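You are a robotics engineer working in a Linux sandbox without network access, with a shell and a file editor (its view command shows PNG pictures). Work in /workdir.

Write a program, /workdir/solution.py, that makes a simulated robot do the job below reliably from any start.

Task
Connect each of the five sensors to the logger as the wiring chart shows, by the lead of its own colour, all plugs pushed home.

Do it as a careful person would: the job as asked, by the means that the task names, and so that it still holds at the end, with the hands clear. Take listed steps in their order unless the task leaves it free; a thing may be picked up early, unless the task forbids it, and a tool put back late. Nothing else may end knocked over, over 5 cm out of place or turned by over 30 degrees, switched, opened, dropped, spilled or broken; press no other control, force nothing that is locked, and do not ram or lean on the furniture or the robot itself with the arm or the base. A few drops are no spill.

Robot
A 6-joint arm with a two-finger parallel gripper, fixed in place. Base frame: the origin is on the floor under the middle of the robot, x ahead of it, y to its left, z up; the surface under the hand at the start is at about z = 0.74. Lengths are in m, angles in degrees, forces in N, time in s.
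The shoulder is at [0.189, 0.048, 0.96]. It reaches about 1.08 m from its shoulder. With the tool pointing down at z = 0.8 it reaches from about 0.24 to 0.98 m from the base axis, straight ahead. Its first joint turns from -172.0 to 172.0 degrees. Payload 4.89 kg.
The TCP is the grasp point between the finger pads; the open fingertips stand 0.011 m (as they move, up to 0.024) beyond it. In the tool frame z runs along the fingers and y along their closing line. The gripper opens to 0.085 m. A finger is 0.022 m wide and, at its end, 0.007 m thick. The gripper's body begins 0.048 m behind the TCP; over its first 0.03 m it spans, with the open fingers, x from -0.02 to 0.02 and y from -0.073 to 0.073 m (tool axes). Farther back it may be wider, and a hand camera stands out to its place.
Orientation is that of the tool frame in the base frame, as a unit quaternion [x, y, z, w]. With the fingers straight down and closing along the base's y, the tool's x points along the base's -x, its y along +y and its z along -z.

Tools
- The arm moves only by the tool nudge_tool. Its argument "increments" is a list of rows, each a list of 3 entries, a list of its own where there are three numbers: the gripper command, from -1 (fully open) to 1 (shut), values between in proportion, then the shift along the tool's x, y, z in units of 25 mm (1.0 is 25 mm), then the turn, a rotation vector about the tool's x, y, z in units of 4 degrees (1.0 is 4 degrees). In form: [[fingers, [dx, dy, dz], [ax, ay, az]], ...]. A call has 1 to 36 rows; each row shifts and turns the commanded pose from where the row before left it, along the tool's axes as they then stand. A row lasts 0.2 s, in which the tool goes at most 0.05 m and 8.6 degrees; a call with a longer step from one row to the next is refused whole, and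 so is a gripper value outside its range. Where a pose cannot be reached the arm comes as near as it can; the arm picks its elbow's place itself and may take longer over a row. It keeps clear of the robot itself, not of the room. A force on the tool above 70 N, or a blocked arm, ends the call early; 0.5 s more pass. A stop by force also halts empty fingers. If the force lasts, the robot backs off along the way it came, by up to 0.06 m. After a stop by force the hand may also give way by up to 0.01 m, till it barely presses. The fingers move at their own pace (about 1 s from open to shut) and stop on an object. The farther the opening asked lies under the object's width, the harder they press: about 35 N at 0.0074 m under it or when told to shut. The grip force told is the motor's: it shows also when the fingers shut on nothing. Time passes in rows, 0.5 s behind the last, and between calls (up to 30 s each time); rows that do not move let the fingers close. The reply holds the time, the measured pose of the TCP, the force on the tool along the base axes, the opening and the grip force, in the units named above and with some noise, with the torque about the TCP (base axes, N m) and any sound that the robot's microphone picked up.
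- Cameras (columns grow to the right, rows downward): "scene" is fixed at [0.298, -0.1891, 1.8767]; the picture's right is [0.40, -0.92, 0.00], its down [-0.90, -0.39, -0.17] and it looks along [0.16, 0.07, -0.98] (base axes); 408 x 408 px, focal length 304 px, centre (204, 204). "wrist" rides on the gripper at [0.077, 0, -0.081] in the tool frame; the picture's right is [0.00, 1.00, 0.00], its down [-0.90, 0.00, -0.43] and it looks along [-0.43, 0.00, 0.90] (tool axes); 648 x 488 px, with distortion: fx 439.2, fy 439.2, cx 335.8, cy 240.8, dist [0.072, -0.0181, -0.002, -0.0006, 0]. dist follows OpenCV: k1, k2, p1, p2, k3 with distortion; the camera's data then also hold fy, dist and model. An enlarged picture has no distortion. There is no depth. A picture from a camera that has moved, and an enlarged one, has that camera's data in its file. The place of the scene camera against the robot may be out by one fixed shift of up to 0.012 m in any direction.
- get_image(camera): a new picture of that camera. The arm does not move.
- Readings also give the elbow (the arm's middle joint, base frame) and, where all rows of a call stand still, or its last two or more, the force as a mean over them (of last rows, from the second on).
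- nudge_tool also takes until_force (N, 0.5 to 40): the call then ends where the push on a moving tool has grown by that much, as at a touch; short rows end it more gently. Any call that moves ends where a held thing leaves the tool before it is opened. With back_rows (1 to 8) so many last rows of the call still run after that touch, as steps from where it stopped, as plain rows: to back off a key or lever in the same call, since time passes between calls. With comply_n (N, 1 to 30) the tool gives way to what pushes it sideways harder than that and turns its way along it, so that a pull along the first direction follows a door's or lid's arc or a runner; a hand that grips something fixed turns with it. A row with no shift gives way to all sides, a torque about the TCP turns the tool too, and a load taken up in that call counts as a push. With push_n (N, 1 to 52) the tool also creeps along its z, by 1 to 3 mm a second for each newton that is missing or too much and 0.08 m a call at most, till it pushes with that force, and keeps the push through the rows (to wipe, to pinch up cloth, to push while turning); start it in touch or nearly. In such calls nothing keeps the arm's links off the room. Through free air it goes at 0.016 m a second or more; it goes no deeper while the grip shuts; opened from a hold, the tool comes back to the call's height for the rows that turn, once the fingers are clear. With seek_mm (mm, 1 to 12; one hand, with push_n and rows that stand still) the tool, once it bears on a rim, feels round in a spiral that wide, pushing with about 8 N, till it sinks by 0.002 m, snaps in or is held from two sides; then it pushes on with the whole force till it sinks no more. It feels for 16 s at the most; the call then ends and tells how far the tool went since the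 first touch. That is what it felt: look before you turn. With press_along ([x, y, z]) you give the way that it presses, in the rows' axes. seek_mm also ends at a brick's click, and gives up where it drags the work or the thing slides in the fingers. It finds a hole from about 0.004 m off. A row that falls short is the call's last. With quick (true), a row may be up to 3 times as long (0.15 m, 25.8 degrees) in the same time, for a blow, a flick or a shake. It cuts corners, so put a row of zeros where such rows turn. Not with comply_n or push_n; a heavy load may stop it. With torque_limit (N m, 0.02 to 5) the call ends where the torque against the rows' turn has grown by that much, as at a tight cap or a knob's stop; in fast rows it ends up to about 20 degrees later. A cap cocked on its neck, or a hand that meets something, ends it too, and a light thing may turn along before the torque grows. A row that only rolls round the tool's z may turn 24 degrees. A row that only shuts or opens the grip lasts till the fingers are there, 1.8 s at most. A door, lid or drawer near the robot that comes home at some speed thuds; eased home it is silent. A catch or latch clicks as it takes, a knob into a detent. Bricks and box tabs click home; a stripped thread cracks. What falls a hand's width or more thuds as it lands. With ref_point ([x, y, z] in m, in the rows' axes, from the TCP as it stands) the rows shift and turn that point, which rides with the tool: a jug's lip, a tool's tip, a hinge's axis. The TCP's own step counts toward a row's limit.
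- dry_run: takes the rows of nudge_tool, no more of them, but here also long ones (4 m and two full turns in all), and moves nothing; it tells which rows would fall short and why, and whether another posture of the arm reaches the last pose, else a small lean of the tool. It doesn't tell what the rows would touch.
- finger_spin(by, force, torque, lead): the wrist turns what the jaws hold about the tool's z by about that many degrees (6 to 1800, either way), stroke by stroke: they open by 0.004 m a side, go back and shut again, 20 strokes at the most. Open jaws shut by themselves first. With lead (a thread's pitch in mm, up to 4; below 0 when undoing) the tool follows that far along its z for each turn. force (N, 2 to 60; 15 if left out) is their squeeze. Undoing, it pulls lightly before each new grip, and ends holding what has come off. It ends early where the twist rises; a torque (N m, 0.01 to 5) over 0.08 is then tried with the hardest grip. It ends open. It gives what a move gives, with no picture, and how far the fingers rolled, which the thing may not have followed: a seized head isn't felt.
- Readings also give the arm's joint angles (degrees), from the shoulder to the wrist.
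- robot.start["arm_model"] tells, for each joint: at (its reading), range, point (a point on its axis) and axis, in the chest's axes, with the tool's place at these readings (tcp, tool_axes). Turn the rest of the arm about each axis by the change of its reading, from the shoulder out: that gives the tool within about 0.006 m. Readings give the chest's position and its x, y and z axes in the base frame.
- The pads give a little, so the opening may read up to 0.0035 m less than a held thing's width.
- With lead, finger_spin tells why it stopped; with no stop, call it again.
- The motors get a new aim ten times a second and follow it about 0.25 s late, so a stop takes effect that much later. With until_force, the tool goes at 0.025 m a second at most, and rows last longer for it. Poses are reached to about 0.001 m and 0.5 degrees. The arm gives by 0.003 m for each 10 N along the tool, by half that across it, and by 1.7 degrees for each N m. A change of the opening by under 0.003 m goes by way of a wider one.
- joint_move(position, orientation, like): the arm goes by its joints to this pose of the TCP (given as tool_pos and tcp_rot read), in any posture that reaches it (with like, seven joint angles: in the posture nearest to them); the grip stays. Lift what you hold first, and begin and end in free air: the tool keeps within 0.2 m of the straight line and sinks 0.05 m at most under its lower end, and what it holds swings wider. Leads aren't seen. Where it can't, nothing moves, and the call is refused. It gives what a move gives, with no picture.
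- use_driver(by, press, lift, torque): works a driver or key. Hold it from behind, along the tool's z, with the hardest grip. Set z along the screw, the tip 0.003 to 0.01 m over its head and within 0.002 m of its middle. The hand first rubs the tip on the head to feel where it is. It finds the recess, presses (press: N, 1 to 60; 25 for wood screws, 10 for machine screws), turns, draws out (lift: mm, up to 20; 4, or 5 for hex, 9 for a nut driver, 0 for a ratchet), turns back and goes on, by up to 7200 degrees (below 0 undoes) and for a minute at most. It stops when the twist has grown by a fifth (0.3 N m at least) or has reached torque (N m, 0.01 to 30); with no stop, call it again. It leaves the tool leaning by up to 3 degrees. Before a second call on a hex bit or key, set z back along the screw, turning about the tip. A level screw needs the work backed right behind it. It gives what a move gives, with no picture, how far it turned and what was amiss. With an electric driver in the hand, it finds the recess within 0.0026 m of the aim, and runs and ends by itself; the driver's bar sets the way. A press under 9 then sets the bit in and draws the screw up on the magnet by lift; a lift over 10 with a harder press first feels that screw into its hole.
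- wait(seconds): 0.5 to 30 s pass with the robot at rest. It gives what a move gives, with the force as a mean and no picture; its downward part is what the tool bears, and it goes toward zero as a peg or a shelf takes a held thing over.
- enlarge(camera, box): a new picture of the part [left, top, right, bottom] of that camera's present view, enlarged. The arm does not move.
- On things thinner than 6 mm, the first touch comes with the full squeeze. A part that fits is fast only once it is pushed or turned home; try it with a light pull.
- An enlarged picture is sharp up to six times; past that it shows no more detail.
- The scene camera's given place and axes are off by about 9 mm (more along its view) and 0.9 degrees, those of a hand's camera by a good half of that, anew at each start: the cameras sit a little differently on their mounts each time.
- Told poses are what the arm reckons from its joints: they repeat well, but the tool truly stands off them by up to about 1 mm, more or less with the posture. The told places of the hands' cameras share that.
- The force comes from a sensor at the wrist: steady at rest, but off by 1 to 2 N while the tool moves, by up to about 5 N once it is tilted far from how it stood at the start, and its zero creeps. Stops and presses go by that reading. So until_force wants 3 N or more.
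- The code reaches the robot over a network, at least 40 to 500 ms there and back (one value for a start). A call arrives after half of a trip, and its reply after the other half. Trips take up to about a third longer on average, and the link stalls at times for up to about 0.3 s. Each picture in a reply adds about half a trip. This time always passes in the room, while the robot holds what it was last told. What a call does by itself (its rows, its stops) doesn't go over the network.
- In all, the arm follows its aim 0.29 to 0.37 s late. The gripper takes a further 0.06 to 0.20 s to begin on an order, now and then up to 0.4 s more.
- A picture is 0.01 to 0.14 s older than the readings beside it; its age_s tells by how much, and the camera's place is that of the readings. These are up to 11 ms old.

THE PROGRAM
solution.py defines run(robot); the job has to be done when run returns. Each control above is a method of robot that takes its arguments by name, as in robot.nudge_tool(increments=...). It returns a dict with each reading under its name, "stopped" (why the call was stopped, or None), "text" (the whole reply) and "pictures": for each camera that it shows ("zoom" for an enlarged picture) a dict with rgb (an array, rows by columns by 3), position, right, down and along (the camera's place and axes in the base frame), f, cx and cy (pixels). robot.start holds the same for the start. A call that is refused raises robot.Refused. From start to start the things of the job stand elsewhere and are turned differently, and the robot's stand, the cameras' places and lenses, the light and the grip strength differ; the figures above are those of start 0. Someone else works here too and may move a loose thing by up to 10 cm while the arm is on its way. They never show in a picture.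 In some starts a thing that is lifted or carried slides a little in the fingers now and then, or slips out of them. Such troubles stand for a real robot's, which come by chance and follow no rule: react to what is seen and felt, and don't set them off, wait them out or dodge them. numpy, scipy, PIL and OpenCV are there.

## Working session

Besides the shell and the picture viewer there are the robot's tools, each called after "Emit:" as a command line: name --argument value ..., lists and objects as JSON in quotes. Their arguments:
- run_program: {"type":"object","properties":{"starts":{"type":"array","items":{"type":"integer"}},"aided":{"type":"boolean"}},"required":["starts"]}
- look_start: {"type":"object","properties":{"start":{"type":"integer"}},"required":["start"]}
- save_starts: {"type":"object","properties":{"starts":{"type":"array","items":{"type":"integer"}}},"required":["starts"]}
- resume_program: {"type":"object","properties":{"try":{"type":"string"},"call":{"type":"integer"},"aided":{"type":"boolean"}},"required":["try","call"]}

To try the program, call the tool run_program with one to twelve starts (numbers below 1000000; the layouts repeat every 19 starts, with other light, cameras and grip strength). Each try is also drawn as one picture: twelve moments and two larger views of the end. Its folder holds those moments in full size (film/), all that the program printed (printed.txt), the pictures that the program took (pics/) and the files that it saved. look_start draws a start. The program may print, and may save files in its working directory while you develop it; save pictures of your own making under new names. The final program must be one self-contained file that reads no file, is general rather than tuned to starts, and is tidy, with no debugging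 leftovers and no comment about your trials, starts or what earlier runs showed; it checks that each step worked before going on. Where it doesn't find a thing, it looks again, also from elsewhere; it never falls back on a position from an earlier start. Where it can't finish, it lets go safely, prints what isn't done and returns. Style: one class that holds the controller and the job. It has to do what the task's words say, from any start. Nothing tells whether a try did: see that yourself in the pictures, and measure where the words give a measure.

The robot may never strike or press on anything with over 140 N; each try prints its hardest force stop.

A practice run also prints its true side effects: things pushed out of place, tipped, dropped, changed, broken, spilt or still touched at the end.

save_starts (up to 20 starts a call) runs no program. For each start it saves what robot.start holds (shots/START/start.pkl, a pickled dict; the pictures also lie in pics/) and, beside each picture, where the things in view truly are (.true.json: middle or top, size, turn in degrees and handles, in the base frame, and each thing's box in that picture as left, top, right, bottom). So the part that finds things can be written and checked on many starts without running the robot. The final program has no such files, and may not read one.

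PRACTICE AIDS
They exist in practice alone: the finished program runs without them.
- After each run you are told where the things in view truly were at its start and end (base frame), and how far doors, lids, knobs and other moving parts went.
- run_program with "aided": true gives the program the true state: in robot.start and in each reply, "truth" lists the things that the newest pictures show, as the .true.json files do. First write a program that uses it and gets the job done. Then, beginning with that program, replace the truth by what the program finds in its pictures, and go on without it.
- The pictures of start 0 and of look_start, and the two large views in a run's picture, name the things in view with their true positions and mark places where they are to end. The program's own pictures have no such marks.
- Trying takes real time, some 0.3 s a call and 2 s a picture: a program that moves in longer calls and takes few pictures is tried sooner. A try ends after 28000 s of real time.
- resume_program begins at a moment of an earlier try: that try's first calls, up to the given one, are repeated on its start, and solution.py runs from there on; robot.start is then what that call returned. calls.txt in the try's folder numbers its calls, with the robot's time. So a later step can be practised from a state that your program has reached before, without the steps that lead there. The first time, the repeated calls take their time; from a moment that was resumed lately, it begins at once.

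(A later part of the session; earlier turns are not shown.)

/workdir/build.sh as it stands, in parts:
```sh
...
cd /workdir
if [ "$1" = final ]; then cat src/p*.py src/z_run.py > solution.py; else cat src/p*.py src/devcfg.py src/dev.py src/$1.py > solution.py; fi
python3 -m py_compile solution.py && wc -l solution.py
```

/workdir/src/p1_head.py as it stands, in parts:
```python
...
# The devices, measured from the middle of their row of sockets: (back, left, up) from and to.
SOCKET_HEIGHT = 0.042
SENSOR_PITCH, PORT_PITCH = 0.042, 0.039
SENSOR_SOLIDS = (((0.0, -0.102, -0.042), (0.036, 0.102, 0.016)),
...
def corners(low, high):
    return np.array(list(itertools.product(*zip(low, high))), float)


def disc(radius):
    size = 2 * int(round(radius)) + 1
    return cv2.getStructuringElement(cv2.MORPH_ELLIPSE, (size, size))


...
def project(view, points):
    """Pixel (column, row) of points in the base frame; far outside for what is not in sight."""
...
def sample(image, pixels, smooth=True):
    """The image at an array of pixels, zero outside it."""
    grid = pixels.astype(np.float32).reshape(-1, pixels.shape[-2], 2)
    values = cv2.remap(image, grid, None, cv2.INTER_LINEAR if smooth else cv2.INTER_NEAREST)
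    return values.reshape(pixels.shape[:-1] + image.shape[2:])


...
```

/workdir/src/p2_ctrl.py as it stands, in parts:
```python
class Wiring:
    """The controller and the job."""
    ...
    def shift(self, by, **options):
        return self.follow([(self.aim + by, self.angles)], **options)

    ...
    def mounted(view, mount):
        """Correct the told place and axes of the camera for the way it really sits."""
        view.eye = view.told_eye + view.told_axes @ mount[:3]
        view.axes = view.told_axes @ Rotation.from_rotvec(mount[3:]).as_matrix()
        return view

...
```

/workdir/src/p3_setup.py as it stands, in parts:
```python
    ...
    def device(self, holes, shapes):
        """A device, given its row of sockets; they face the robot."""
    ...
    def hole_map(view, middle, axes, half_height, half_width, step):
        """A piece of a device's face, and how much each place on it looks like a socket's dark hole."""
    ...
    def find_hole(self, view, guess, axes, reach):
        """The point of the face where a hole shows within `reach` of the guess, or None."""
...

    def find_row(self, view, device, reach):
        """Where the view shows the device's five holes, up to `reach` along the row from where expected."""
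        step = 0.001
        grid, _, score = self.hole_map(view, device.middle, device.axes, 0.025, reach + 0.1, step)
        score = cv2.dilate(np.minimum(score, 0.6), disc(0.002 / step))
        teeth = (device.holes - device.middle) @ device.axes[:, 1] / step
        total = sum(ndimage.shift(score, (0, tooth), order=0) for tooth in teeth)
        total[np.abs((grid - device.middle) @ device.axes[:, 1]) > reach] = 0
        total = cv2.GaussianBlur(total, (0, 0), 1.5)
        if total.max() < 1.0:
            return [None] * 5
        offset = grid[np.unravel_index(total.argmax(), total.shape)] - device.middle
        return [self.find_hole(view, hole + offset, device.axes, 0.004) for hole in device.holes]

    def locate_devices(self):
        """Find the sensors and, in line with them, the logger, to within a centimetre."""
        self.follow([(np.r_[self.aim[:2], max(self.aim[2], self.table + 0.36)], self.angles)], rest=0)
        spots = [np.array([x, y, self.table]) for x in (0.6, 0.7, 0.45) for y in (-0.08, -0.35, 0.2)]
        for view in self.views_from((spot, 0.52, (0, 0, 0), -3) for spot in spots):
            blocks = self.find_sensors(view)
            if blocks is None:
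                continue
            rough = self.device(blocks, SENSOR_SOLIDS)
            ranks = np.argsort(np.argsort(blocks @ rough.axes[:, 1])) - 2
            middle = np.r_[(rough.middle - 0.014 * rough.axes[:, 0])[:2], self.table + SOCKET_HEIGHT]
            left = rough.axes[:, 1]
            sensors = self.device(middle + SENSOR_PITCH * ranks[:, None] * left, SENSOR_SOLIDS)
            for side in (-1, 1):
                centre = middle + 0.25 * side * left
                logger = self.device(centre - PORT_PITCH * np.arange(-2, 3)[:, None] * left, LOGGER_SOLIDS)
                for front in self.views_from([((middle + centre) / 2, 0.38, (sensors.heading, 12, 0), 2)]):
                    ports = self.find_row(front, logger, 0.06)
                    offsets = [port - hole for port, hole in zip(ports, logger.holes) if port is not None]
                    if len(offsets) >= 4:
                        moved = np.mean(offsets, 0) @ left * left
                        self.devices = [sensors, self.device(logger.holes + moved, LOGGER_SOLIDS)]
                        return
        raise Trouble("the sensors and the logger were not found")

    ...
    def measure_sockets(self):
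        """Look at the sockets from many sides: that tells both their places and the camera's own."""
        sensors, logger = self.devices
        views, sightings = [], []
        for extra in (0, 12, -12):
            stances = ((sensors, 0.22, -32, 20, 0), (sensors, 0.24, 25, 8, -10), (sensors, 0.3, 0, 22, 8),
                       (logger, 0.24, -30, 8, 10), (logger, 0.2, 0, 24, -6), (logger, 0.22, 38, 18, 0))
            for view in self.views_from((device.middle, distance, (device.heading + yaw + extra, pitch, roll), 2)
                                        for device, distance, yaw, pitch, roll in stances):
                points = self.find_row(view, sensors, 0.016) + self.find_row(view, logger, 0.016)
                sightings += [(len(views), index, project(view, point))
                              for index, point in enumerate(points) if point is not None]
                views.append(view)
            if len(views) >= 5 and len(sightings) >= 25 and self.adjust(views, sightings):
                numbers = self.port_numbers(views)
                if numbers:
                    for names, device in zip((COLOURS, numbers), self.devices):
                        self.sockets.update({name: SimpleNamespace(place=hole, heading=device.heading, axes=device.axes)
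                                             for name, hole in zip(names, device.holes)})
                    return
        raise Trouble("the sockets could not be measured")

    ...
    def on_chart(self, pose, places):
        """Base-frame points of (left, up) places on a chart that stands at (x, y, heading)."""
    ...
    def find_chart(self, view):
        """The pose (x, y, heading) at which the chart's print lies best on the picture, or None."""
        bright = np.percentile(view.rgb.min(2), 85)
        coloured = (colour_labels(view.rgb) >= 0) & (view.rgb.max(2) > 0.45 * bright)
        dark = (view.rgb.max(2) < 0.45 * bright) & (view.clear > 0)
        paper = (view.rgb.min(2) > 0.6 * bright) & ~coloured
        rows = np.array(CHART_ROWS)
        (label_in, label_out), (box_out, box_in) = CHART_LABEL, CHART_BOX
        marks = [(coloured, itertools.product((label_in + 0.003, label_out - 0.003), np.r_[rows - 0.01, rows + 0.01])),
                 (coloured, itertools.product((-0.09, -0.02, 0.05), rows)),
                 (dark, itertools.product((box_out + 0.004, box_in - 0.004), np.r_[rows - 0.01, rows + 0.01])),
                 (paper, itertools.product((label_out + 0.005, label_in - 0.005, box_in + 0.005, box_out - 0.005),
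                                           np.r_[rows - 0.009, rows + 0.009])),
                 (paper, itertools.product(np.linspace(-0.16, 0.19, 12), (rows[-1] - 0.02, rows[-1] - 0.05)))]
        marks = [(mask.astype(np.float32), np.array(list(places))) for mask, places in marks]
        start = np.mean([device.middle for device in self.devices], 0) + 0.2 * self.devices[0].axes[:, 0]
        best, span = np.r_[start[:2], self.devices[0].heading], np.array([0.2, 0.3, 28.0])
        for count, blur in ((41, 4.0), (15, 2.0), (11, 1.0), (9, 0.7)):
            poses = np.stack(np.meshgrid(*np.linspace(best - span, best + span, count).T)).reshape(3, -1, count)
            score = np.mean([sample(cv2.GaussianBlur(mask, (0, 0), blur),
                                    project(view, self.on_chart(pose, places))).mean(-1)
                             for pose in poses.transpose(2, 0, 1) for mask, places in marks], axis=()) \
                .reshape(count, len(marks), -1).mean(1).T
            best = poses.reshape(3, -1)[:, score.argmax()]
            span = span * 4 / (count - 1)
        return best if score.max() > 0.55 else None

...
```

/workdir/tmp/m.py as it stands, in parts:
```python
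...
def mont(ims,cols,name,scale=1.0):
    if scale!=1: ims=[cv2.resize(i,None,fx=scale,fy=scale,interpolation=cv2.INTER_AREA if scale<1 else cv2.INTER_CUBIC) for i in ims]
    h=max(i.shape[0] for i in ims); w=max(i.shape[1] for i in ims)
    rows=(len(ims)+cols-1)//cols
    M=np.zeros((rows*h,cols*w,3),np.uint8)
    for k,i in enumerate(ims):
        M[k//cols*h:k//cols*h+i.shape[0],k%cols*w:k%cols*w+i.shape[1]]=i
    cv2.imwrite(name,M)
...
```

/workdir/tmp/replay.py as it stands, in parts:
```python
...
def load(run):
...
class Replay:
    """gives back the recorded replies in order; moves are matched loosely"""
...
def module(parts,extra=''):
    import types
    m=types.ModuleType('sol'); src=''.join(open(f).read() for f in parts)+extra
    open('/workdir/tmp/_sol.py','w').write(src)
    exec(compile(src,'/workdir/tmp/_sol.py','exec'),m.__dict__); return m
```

```bash
cd /workdir && cat src/dev.py src/devcfg.py src/main_setup.py tmp/replay.py tmp/m.py; cat runs/008_start35/log.txt | cut -c1-220
```

```text
# ---- development harness (not part of the final program)
import pickle as _pk, time as _time, traceback as _tb
_LOG = []
def _fmt(x, depth=0):
    if isinstance(x, np.ndarray):
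        return np.array2string(x, precision=4, suppress_small=True, max_line_width=400).replace('\n', '') if x.size <= 16 else f'<{x.shape}>'
    if isinstance(x, (float, np.floating)): return f'{x:.4g}'
    if isinstance(x, SimpleNamespace):
        if hasattr(x, 'rgb'): return f'<view {getattr(x,"index","")}>'
        return '{' + ' '.join(f'{k}={_fmt(v, depth+1)}' for k, v in vars(x).items() if k not in ('axes', 'solids', 'shapes', 'tool_axes'))[:500] + '}' if depth < 3 else '{..}'
    if isinstance(x, (list, tuple)): return '[' + ', '.join(_fmt(v, depth+1) for v in x[:12]) + ']'
    if isinstance(x, dict): return '{' + ', '.join(f'{k}:{_fmt(v, depth+1)}' for k, v in x.items()) + '}'
    return str(x)
def log(*a):
    line = ' '.join(_fmt(x) for x in a); _LOG.append(line)
    with open(_LOGNAME, 'a') as f: f.write(line + '\n')
_LOGNAME = 'log.txt'
class _Rec:
    def __init__(s, robot):
        s._r = robot; s.start = robot.start; s.Refused = robot.Refused; s.calls = []; s.pics = 0
        s.calls.append(('start', {}, s._strip(robot.start)))
    def _strip(s, rep):
        d = {k: v for k, v in rep.items() if k != 'pictures'}
        d['pictures'] = {c: {k: v for k, v in p.items() if k != 'rgb'} for c, p in rep.get('pictures', {}).items()}
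        return d
    def __getattr__(s, name):
        def call(**kw):
            rep = getattr(s._r, name)(**kw)
            s.calls.append((name, kw, s._strip(rep)))
            n = len(s.calls) - 1
            if name in ('get_image', 'enlarge'):
                s.pics += 1; log(f'    #{n} {name} pic{s.pics}')
            else:
                extra = [l for l in rep['text'].split('\n') if l.split(':')[0] not in ('time_s','tool_pos','tcp_rot','force','mean force','wrist_torque','opening','gripper_force','joint angles','elbow','chest position','chest axes',"joints allow a turn about the tool's z of")]
                log(f'    #{n} {name}', len(kw.get('increments', [])), {k: v for k, v in kw.items() if k != 'increments'} or '', 't', rep.get('time_s'), np.array(rep.get('tool_pos', 0)), 'F', np.array(rep.get('mean force', rep.get('force', 0))), 'op', rep.get('opening'), rep.get('gripper_force'), ' | '.join(extra)[:260])
            return rep
        return call
    def dump(s):
        _pk.dump(s.calls, open('rec.pkl', 'wb'))
_QUIET = set('measured_pose take_measured_pose force row follow shift set_opening bearing within_wrist_range arm_spheres obstacles clearance way_is_free travel camera mounted viewpoint views_from device hole_map find_hole on_chart look look_at find_row'.split()) | set(globals().get('_MORE_QUIET', ()))
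def _trace():
    import inspect
    for name, fn in list(vars(Wiring).items()):
        if not inspect.isfunction(fn) or name.startswith('_') or name in _QUIET or inspect.isgeneratorfunction(fn): continue
        def make(name, fn):
            def wrapped(self, *a, **k):
                n = len(_LOG); loud = name in _LOUD
                if loud: log('>', name, list(a), k or '')
                t = _time.process_time()
                try: out = fn(self, *a, **k)
                except Trouble as e:
                    log('!', name, 'Trouble:', e); raise
                if out is not None or not loud: log('<', name, '' if loud else _fmt(list(a))[:120], '=', _fmt(out)[:900], f'({_time.process_time()-t:.1f}s)')
                return out
            return wrapped
        setattr(Wiring, name, make(name, fn))
    look = Wiring.look
    def look2(self, *a, **k):
        v = look(self, *a, **k); v.index = getattr(self.robot, 'pics', 0); return v
    Wiring.look = look2
_LOUD = set(globals().get('_LOUD', ()))
_trace()
def run(robot):
    rec = _Rec(robot)
    try: dev_main(rec)
    except Exception:
        log(_tb.format_exc()); raise
    finally: rec.dump()

_MORE_QUIET = ()
_LOUD = ('locate_devices', 'measure_sockets', 'read_chart')


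def dev_main(robot):
    job = Wiring(robot)
    job.locate_devices(); job.measure_sockets()
    log('mount', job.mount * 1000, 'table', job.table, [d.middle for d in job.devices], [d.heading for d in job.devices])
    w = job.read_chart()
    print(w, job.chart.pose.round(3), round(job.table, 4), (job.mount * 1000).round(1))
import pickle,glob,cv2,numpy as np,re
class Refused(Exception): pass
class End(Exception): pass
def load(run):
    calls=pickle.load(open(run+'/rec.pkl','rb'))
    files=sorted(glob.glob(run+'/pics/*.png'),key=lambda f:(int(re.search(r'(\d+)_\w+.png',f).group(1)),f))
    k=0
    for name,kw,rep in calls:
        for cam in sorted(rep['pictures']):
            assert files[k].endswith(cam+'.png'),(files[k],cam)
            rep['pictures'][cam]['file']=files[k]; k+=1
    return calls
def fill(rep):
    rep=dict(rep); rep['pictures']={c:dict(p,rgb=cv2.imread(p['file'])[...,::-1].copy()) for c,p in rep['pictures'].items()}; return rep
class Replay:
    """gives back the recorded replies in order; moves are matched loosely"""
    Refused=Refused
    def __init__(s,run):
        s.calls=load(run); s.start=fill(s.calls[0][2]); s.k=0; s.pics=0
    def __getattr__(s,name):
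        def call(**kw):
            s.k+=1
            if s.k>=len(s.calls): raise End('end of record')
            if s.calls[s.k][0]!=name: raise End(f'call {s.k}: {name} but recorded {s.calls[s.k][0]}')
            s.pics+=name in('get_image','enlarge')
            return fill(s.calls[s.k][2])
        return call
def module(parts,extra=''):
    import types
    m=types.ModuleType('sol'); src=''.join(open(f).read() for f in parts)+extra
    open('/workdir/tmp/_sol.py','w').write(src)
    exec(compile(src,'/workdir/tmp/_sol.py','exec'),m.__dict__); return m
import sys,cv2,numpy as np
def mont(ims,cols,name,scale=1.0):
    if scale!=1: ims=[cv2.resize(i,None,fx=scale,fy=scale,interpolation=cv2.INTER_AREA if scale<1 else cv2.INTER_CUBIC) for i in ims]
    h=max(i.shape[0] for i in ims); w=max(i.shape[1] for i in ims)
    rows=(len(ims)+cols-1)//cols
    M=np.zeros((rows*h,cols*w,3),np.uint8)
    for k,i in enumerate(ims):
        M[k//cols*h:k//cols*h+i.shape[0],k%cols*w:k%cols*w+i.shape[1]]=i
    cv2.imwrite(name,M)
if __name__=='__main__':
    cols=int(sys.argv[1]); sc=float(sys.argv[2])
    ims=[]
    for f in sys.argv[3:]:
        im=cv2.imread(f); cv2.putText(im,f.split('/')[-1][:-4],(5,20),0,0.6/min(sc,1)*0.8,(0,255,255),2 if sc<0.7 else 1); ims.append(im)
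    mont(ims,cols,'tmp/m.jpg',sc)
> locate_devices [] 
    #1 nudge_tool 1  t 0.9 [ 0.2682 -0.359   1.1001] F [ 0.1 -0.2 -0.7] op 0.0853 0 
    #2 nudge_tool 10  t 3.7 [ 0.4776 -0.0796  1.1379] F [ 0.59  0.12 -0.02] op 0.0853 0 
    #3 get_image pic1
< find_sensors [<view 1>] = [[0.6125 0.1818 0.79  ] [0.6125 0.0018 0.79  ] [0.6125 0.0898 0.79  ] [0.6145 0.0478 0.79  ] [0.6125 0.1358 0.79  ]] (0.1s)
    #4 nudge_tool 5  t 6.1 [ 0.4497 -0.0342  1.011 ] F [ 1.03  0.35 -0.34] op 0.0853 0.1 
    #5 get_image pic2
> measure_sockets [] 
    #6 nudge_tool 7  t 8.6 [0.5468 0.1236 0.8797] F [1.91 1.11 0.46] op 0.0853 0 
    #7 get_image pic3
    #8 nudge_tool 11  t 11.8 [0.5423 0.0907 0.9055] F [0.69 0.68 0.29] op 0.0853 0.1 
    #9 get_image pic4
    #10 nudge_tool 7  t 14.2 [0.4738 0.0661 0.9273] F [-0.02  0.85  0.6 ] op 0.0853 0 
    #11 get_image pic5
    #12 nudge_tool 8  t 16.8 [ 0.5448 -0.1677  0.9054] F [0.04 0.14 0.41] op 0.0853 0.1 
    #13 get_image pic6
    #14 nudge_tool 8  t 19.4 [ 0.5464 -0.1641  0.8625] F [1.01 1.35 1.52] op 0.0853 0 
    #15 get_image pic7
    #16 nudge_tool 8  t 22 [ 0.5542 -0.2092  0.8821] F [-0.62  0.4   0.  ] op 0.0853 0 
    #17 get_image pic8
    #18 nudge_tool 11  t 25.2 [0.5405 0.1124 0.8798] F [0.84 1.26 0.22] op 0.0853 0.1 
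    #19 get_image pic9
    #20 nudge_tool 11  t 28.4 [0.5443 0.0782 0.9046] F [0.58 0.66 0.13] op 0.0853 0.1 
    #21 get_image pic10
    #22 nudge_tool 7  t 30.8 [0.4821 0.0398 0.9284] F [-0.44  0.52  0.38] op 0.0853 0 
    #23 get_image pic11
    #24 nudge_tool 7  t 33.3 [ 0.5443 -0.1797  0.9048] F [ 0.1  -0.61 -0.01] op 0.0853 0 
    #25 get_image pic12
    #26 nudge_tool 8  t 35.9 [ 0.5465 -0.1746  0.863 ] F [0.71 1.12 1.26] op 0.0853 0 
    #27 get_image pic13
    #28 nudge_tool 8  t 38.5 [ 0.5625 -0.2177  0.882 ] F [-0.97  0.33  0.06] op 0.0853 0 
    #29 get_image pic14
    #30 nudge_tool 16  t 42.7 [0.5539 0.1345 0.8798] F [1.31 1.27 0.14] op 0.0853 0 
    #31 get_image pic15
    #32 nudge_tool 11  t 45.9 [0.5435 0.1021 0.9047] F [ 0.71  0.96 -0.07] op 0.0853 0 
    #33 get_image pic16
    #34 nudge_tool 7  t 48.3 [0.4716 0.0919 0.928 ] F [0.36 0.74 0.64] op 0.0853 0 
    #35 get_image pic17
    #36 nudge_tool 8  t 51 [ 0.5464 -0.1565  0.9046] F [ 0.36 -0.22  0.4 ] op 0.0853 0.1 
    #37 get_image pic18
    #38 nudge_tool 8  t 53.6 [ 0.5503 -0.1527  0.8626] F [1.24 1.32 1.11] op 0.0853 0.1 
    #39 get_image pic19
    #40 nudge_tool 8  t 56.2 [ 0.547  -0.1995  0.8818] F [0.11 0.46 0.  ] op 0.0853 0.1 
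    #41 get_image pic20
! measure_sockets Trouble: the sockets could not be measured
Traceback (most recent call last):
  File "solution.py", line 708, in run
    try: dev_main(rec)
         ~~~~~~~~^^^^^
  File "solution.py", line 716, in dev_main
    job.locate_devices(); job.measure_sockets()
                          ~~~~~~~~~~~~~~~~~~~^^
  File "solution.py", line 693, in wrapped
    try: out = fn(self, *a, **k)
               ~~^^^^^^^^^^^^^^^
  File "solution.py", line 551, in measure_sockets
    raise Trouble("the sockets could not be measured")
<run_path>.Trouble: the sockets could not be measured
```

```bash
cd /workdir && ls runs/008_start35/pics | head -50; python3 tmp/m.py 4 0.6 $(ls runs/008_start35/pics/*_wrist.png | sed -n 2,9p)
```

```text
000_scene.json
000_scene.png
000_wrist.json
000_wrist.png
003_wrist.json
003_wrist.png
006_wrist.json
006_wrist.png
008_wrist.json
008_wrist.png
011_wrist.json
011_wrist.png
013_wrist.json
013_wrist.png
016_wrist.json
016_wrist.png
018_wrist.json
018_wrist.png
021_wrist.json
021_wrist.png
023_wrist.json
023_wrist.png
026_wrist.json
026_wrist.png
028_wrist.json
028_wrist.png
030_wrist.json
030_wrist.png
033_wrist.json
033_wrist.png
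035_wrist.json
035_wrist.png
038_wrist.json
038_wrist.png
040_wrist.json
040_wrist.png
043_wrist.json
043_wrist.png
045_wrist.json
045_wrist.png
048_wrist.json
048_wrist.png
050_wrist.json
050_wrist.png
```

View /workdir/tmp/m.jpg

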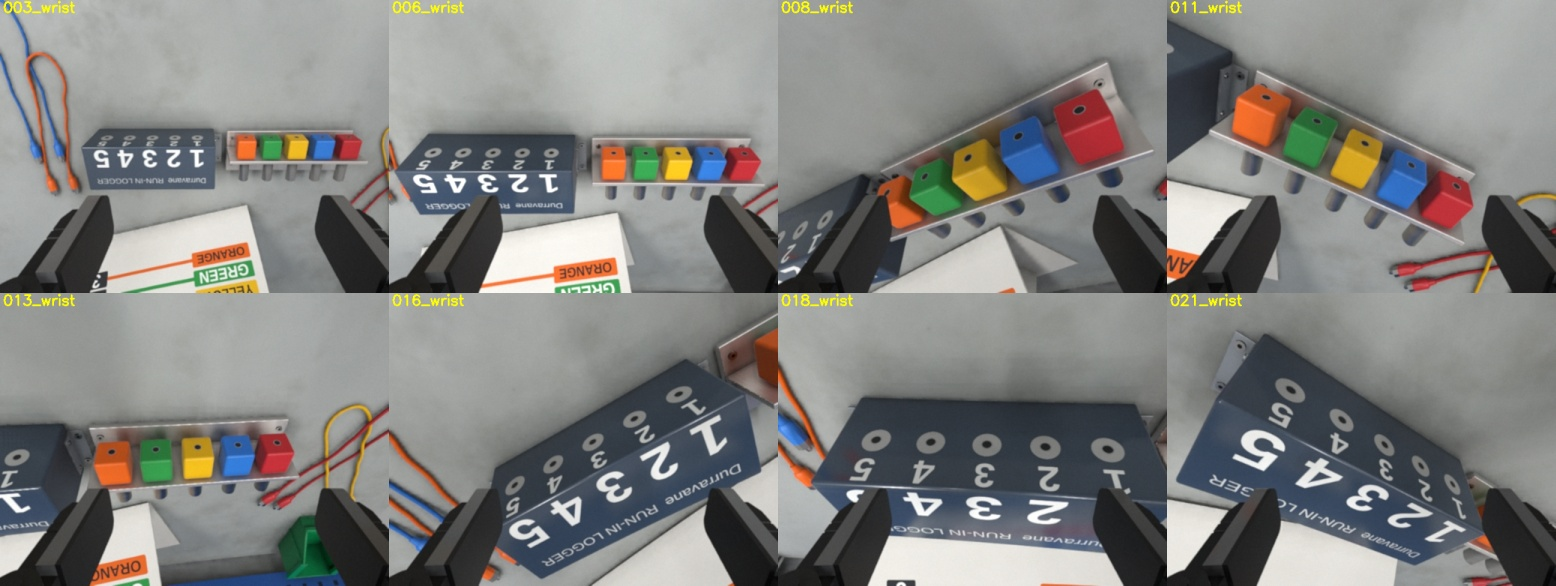

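```bash
cd /workdir && cat > tmp/t1.py <<'E'
import sys,glob; sys.path.insert(0,'tmp')
import replay,numpy as np
np.set_printoptions(precision=4,suppress=True,linewidth=200)
m=replay.module(sorted(glob.glob('src/p*.py')))
for st in sys.argv[1:]:
    r=replay.Replay('runs/008_start'+st)
    j=m.Wiring(r)
    fr=m.Wiring.find_row
    def find_row(self,view,dev,reach):
        o=fr(self,view,dev,reach); print(''.join('.' if p is None else '#' for p in o),end=' '); return o
    m.Wiring.find_row=find_row
    ad=m.Wiring.adjust
    def adjust(self,views,s):
        o=ad(self,views,s); print('\nadj',o,len(s),self.mount*1000,self.table); 
        for d in self.devices: print(d.holes, np.linalg.norm(d.holes[0]-d.holes[1]))
        return o
    m.Wiring.adjust=adjust
    try:
        j.locate_devices(); j.measure_sockets()
    except Exception as e: print('EXC',repr(e))
    m.Wiring.find_row=fr; m.Wiring.adjust=ad
    print()
E
python3 tmp/t1.py 35 21
```

```text
##### #...# ..... ..... ..... ..#.# ..... ..... ###.. ..... ..##. ..... ..... ..... ..... ..... ..... ..#.# ..... ..... ###.. ..... .##.. ..... ..... ..... ..... ..... ..... #.#.# ..... ..... ###.. ..... ..##. ..... ..... EXC Trouble('the sockets could not be measured')

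###.. ..... ##### ##### ..... .###. ..... .#### ..... ..... ####. ..... ##### ..... ##### 
adj True 26 [-0.8017 -0.2599 -3.5765  1.9043 -1.8294  0.7721] 0.7469630783290931
[[ 0.6904  0.1172  0.7895]
 [ 0.6897 -0.0574  0.7887]
 [ 0.6901  0.0299  0.7891]
 [ 0.6899 -0.0138  0.7889]
 [ 0.6902  0.0736  0.7893]] 0.1746693705627982
[[ 0.6903 -0.1447  0.789 ]
 [ 0.6901 -0.184   0.7889]
 [ 0.69   -0.2234  0.7888]
 [ 0.6898 -0.2627  0.7887]
 [ 0.6896 -0.3021  0.7886]] 0.03934156747017253
```

```bash
cd /workdir && ls shots/3 shots/3/pics; python3 - <<'E'
import json,glob
for s in range(19):
    t=json.load(open(glob.glob(f'shots/{s}/pics/*scene.true.json')[0]))
    if s==0: print(json.dumps(t)[:1500])
    things=t if isinstance(t,list) else t.get('things',t)
    print(s,[(x['name'][:10],x.get('size')) for x in things if 'plug' not in x['name'] and 'lead' not in x['name']])
E
```

```text
shots/3:
pics
start.pkl

shots/3/pics:
000_scene.json
000_scene.png
000_scene.true.json
000_wrist.json
000_wrist.png
000_wrist.true.json
{"time_s": 0.0, "things": [{"name": "red lead", "centre": [0.649, 0.148, 0.743], "corners": [[0.763, 0.085, 0.747], [0.75, 0.127, 0.747], [0.561, 0.211, 0.742], [0.55, 0.184, 0.742]], "top_z": 0.747, "box": [133, 112, 185, 152]}, {"name": "red plug", "centre": [0.772, 0.134, 0.747], "size": [0.014, 0.014, 0.052], "yaw": -72.0, "tilt": 90, "foot_top_z": [0.74, 0.754], "box": [172, 100, 176, 112]}, {"name": "red plug", "centre": [0.786, 0.092, 0.747], "size": [0.014, 0.014, 0.052], "yaw": -72.0, "tilt": 90, "foot_top_z": [0.74, 0.754], "box": [183, 101, 187, 113]}, {"name": "blue lead", "centre": [0.521, -0.459, 0.744], "corners": [[0.633, -0.514, 0.748], [0.644, -0.477, 0.749], [0.424, -0.417, 0.742], [0.416, -0.452, 0.742]], "top_z": 0.749, "box": [273, 194, 317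, 241]}, {"name": "blue plug", "centre": [0.666, -0.487, 0.748], "size": [0.014, 0.014, 0.052], "yaw": -117.0, "tilt": 88, "foot_top_z": [0.74, 0.756], "box": [308, 186, 318, 195]}, {"name": "blue plug", "centre": [0.655, -0.522, 0.747], "size": [0.014, 0.014, 0.052], "yaw": -111.0, "tilt": 89, "foot_top_z": [0.739, 0.755], "box": [316, 191, 326, 202]}, {"name": "yellow lead", "centre": [0.587, 0.328, 0.743], "corners": [[0.709, 0.301, 0.747], [0.711, 0.345, 0.747], [0.482, 0.349, 0.742], [0.481, 0.317, 0.742]], "top_z": 0.747, "box": [92, 100, 129, 155]}, {"name": "yellow plug", "centre": [0.735, 0.344, 0.747], "size": [0.014, 0.014, 0.052], "yaw": -93.0, "tilt": 90, "foot_top_z": [0.74, 0.754], "box": [118, 89, 125, 
0 []
1 [('wiring cha', [0.42, 0.193, 0.265])]
2 []
3 []
4 [('wiring cha', [0.42, 0.193, 0.265])]
5 [('wiring cha', [0.42, 0.193, 0.265])]
6 []
7 []
8 []
9 []
10 []
11 []
12 []
13 [('wiring cha', [0.42, 0.193, 0.265])]
14 []
15 [('wiring cha', [0.42, 0.193, 0.265])]
16 [('wiring cha', [0.42, 0.193, 0.265])]
17 []
18 [('wiring cha', [0.42, 0.193, 0.265])]
```

```bash
cd /workdir && cat > tmp/t2.py <<'E'
import sys,glob; sys.path.insert(0,'tmp')
import replay,numpy as np,cv2
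from m import mont
np.set_printoptions(precision=4,suppress=True,linewidth=200)
m=replay.module(sorted(glob.glob('src/p*.py')))
r=replay.Replay('runs/008_start35')
j=m.Wiring(r)
fr=m.Wiring.find_row
ims=[]
def find_row(self,view,dev,reach):
    o=fr(self,view,dev,reach)
    grid,light,score=self.hole_map(view,dev.middle,dev.axes,0.025,0.12,0.0004)
    im=(np.clip(m.sample(view.rgb,m.project(view,grid)),0,1)*255).astype(np.uint8)[...,::-1].copy()
    for h in dev.holes:
        c=np.unravel_index(np.linalg.norm(grid-h,axis=-1).argmin(),score.shape); cv2.drawMarker(im,(int(c[1]),int(c[0])),(255,0,255),0,6)
    ims.append(im); print(score.max())
    return o
m.Wiring.find_row=find_row
try:
    j.locate_devices(); j.measure_sockets()
except Exception as e: print('EXC',repr(e))
mont(ims[1:13],2,'tmp/m.jpg')
E
python3 tmp/t2.py | head -13 | tr '\n' ' '
```

```text
0.81898606 1.1861529 0.48119545 1.0850921 0.048218727 1.2412366 0.9463458 0.094028115 0.95554346 0.0 1.1212598 0.0 0.984701 
```

View /workdir/tmp/m.jpg

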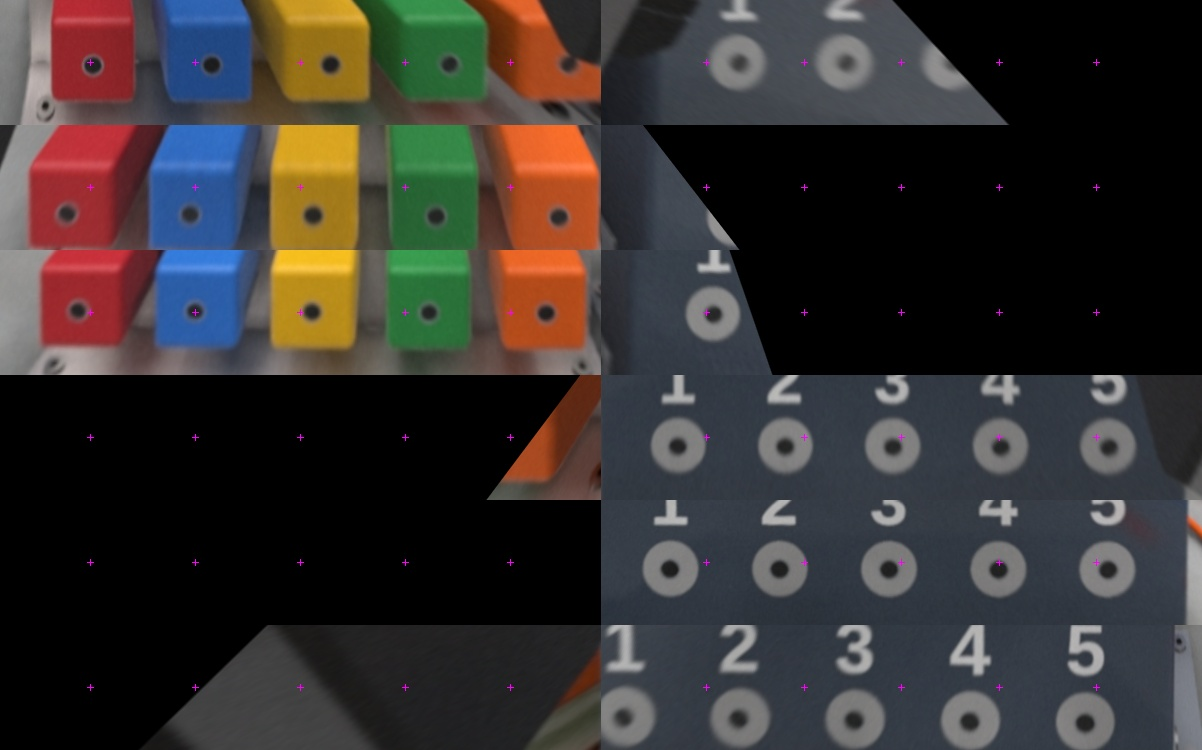

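```bash
cd /workdir && python3 - <<'E'
import re
p='src/p3_setup.py'; s=open(p).read()
a=s.index('    def find_row('); b=s.index('    def locate_devices')
s=s[:a]+'''    def find_row(self, view, device, reach):
        """Where the view shows the device's five holes, up to `reach` along the row from where expected."""
        step = 0.001
        grid, _, score = self.hole_map(view, device.middle, device.axes, 0.03, reach + 0.11, step)
        score = cv2.dilate(np.minimum(score, 0.6), disc(0.002 / step))
        spread = device.holes - device.middle
        scales = np.linspace(0.86, 1.18, 17)
        totals = np.array([cv2.GaussianBlur(sum(ndimage.shift(score, (0, tooth), order=0) for tooth in
                                                scale * spread @ device.axes[:, 1] / step), (0, 0), 1.5)
                           for scale in scales])
        totals[:, np.abs((grid - device.middle) @ device.axes[:, 1]) > reach] = 0
        if totals.max() < 1.3:
            return [None] * 5
        scale, row, column = np.unravel_index(totals.argmax(), totals.shape)
        return [self.find_hole(view, guess, device.axes, 0.004) for guess in grid[row, column] + scales[scale] * spread]

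'''+s[b:]
s=s.replace("self.find_row(view, sensors, 0.016) + self.find_row(view, logger, 0.016)","self.find_row(view, sensors, 0.019) + self.find_row(view, logger, 0.019)")
s=s.replace('''            score = np.mean([sample(cv2.GaussianBlur(mask, (0, 0), blur),
                                    project(view, self.on_chart(pose, places))).mean(-1)
                             for pose in poses.transpose(2, 0, 1) for mask, places in marks], axis=()) \\
                .reshape(count, len(marks), -1).mean(1).T
            best = poses.reshape(3, -1)[:, score.argmax()]
''','''            soft = [(cv2.GaussianBlur(mask, (0, 0), blur), places) for mask, places in marks]
            score = np.array([np.mean([sample(mask, project(view, self.on_chart(batch, places))).mean(-1)
                                       for mask, places in soft], 0) for batch in poses.transpose(1, 0, 2)])
            best = poses.reshape(3, -1)[:, score.argmax()]
''').replace(".reshape(3, -1, count)",".reshape(3, count, -1)")
open(p,'w').write(s)
p='src/p1_head.py'; s=open(p).read()
s=s.replace("SOCKET_HEIGHT = 0.042","SOCKET_HEIGHT = 0.048").replace("SENSOR_PITCH, PORT_PITCH = 0.042, 0.039","SENSOR_PITCH, PORT_PITCH = 0.0437, 0.0393")
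open(p,'w').write(s)
E
sed -i 's/SOCKET_HEIGHT = 0.048/SOCKET_HEIGHT = 0.042/' src/p1_head.py; python3 tmp/t1.py 35 21 26 30 34 37
```

```text
##### #.### ..... .#### ..... ##### ..... ..... ##### ..... ##### ..... ##### 
adj True 28 [-3.4801  3.3305  4.1939 14.79   -9.6969  2.7359] 0.7467664738623823
[[ 0.5899  0.1681  0.7883]
 [ 0.5891 -0.0093  0.7884]
 [ 0.5895  0.0794  0.7883]
 [ 0.5893  0.0351  0.7884]
 [ 0.5897  0.1238  0.7883]] 0.1773756974751157
[[ 0.589  -0.0937  0.7893]
 [ 0.5889 -0.1335  0.7892]
 [ 0.5888 -0.1732  0.7892]
 [ 0.5887 -0.2129  0.7892]
 [ 0.5885 -0.2526  0.7891]] 0.03972376379706165

##### EXC End('call 7: nudge_tool but recorded get_image')

##### #.### ..... .#### ..... .#### ..... ..... ##### ..... ##### ..... ##### 
adj True 27 [ 1.9905 -4.3836 -9.1575  1.7574  3.7909  2.6472] 0.7471170623486758
[[ 0.5393  0.0685  0.7895]
 [ 0.5391 -0.1082  0.7888]
 [ 0.5392 -0.0198  0.7891]
 [ 0.5392 -0.064   0.789 ]
 [ 0.5393  0.0243  0.7893]] 0.1766700166004779
[[ 0.5391 -0.1933  0.7894]
 [ 0.5391 -0.233   0.7893]
 [ 0.5391 -0.2728  0.7891]
 [ 0.539  -0.3125  0.7889]
 [ 0.539  -0.3523  0.7888]] 0.039746986322596815

##### #.### ..... .#### ..... ##### ..... ..... ##### ..... ##### ..... ##### 
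adj True 28 [-5.2252 -1.7639  2.9914  4.607   6.3014  1.3208] 0.7466997815489126
[[ 0.5405  0.118   0.7886]
 [ 0.5395 -0.0587  0.7888]
 [ 0.54    0.0297  0.7887]
 [ 0.5398 -0.0145  0.7887]
 [ 0.5403  0.0738  0.7886]] 0.1766175804551833
[[ 0.5402 -0.1437  0.7889]
 [ 0.5401 -0.1834  0.7888]
 [ 0.54   -0.2232  0.7887]
 [ 0.5399 -0.263   0.7886]
 [ 0.5398 -0.3028  0.7885]] 0.0397780191856512

##### #.### ..... .#### ..... ##### ..... ..... ##### ..... ##### ..... ##### 
adj True 28 [-1.3383 -3.4819  3.1652  4.0116 -5.7628  0.407 ] 0.745314863068365
[[ 0.4903  0.1184  0.7869]
 [ 0.4893 -0.0582  0.7874]
 [ 0.4898  0.0301  0.7871]
 [ 0.4895 -0.014   0.7872]
 [ 0.4901  0.0743  0.787 ]] 0.17662591422949056
[[ 0.4901 -0.1434  0.7874]
 [ 0.4899 -0.1831  0.7874]
 [ 0.4897 -0.2227  0.7875]
 [ 0.4894 -0.2624  0.7876]
 [ 0.4892 -0.302   0.7877]] 0.039662362338893864

##### #.### ..... .#### ..... ##### ..... ..... ##### ..... ##### ..... ##### 
adj True 28 [-1.5868 -3.4721  0.1835 -0.2035 -6.1122  3.0092] 0.7450449814309481
[[ 0.4906  0.0174  0.787 ]
 [ 0.4884 -0.1592  0.7873]
 [ 0.4895 -0.0709  0.7872]
 [ 0.489  -0.115   0.7872]
 [ 0.4901 -0.0267  0.7871]] 0.17667458453376333
[[ 0.4902 -0.2438  0.7871]
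 [ 0.4898 -0.2835  0.787 ]
 [ 0.4894 -0.3232  0.7869]
 [ 0.489  -0.363   0.7869]
 [ 0.4886 -0.4027  0.7868]] 0.039747751200663914
```

```bash
cd /workdir && cat > tmp/t3.py <<'E'
import sys,glob,itertools; sys.path.insert(0,'tmp')
import replay,numpy as np,cv2
from m import mont
np.set_printoptions(precision=4,suppress=True,linewidth=200)
m=replay.module(sorted(glob.glob('src/p*.py')))
r=replay.Replay('runs/008_start35')
j=m.Wiring(r)
views=[]
lk=m.Wiring.look
def look(self,*a,**k):
    v=lk(self,*a,**k); views.append(v); return v
m.Wiring.look=look
j.locate_devices(); j.measure_sockets()
S=eval(sys.argv[1]); L=eval(sys.argv[2])
ims=[]
for v in [views[i] for i in (0,2,3,5,7,1)]:
    j.mounted(v,j.mount)
    im=cv2.resize((np.clip(v.rgb,0,1)**0.7*255).astype(np.uint8)[...,::-1],None,fx=1.2,fy=1.2)
    for d,sh in zip(j.devices,(S,L)):
        for lo,hi in sh:
            c=m.corners(lo,hi)
            for a,b in itertools.combinations(c,2):
                if np.count_nonzero(a-b)==1:
                    p=(m.project(v,d.middle+np.linspace(a,b,8)@d.axes.T)+0.5)*1.2-0.5
                    cv2.polylines(im,[(p*16).astype(np.int32)],False,(255,0,255),1,cv2.LINE_AA,4)
    ims.append(im)
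mont(ims,2,'tmp/m.jpg')
E
python3 tmp/t3.py "(((0.0,-0.104,-0.015),(0.034,0.104,0.016)),((0.034,-0.122,-0.048),(0.04,0.122,0.022)),((0.04,-0.095,-0.008),(0.09,0.095,0.008)),((0.004,-0.122,-0.048),(0.04,0.122,-0.043)))" "(((0.0,-0.11,-0.048),(0.083,0.11,0.033)),((0.012,-0.128,-0.048),(0.07,0.128,-0.044)))"
```

```text
(no output)
```

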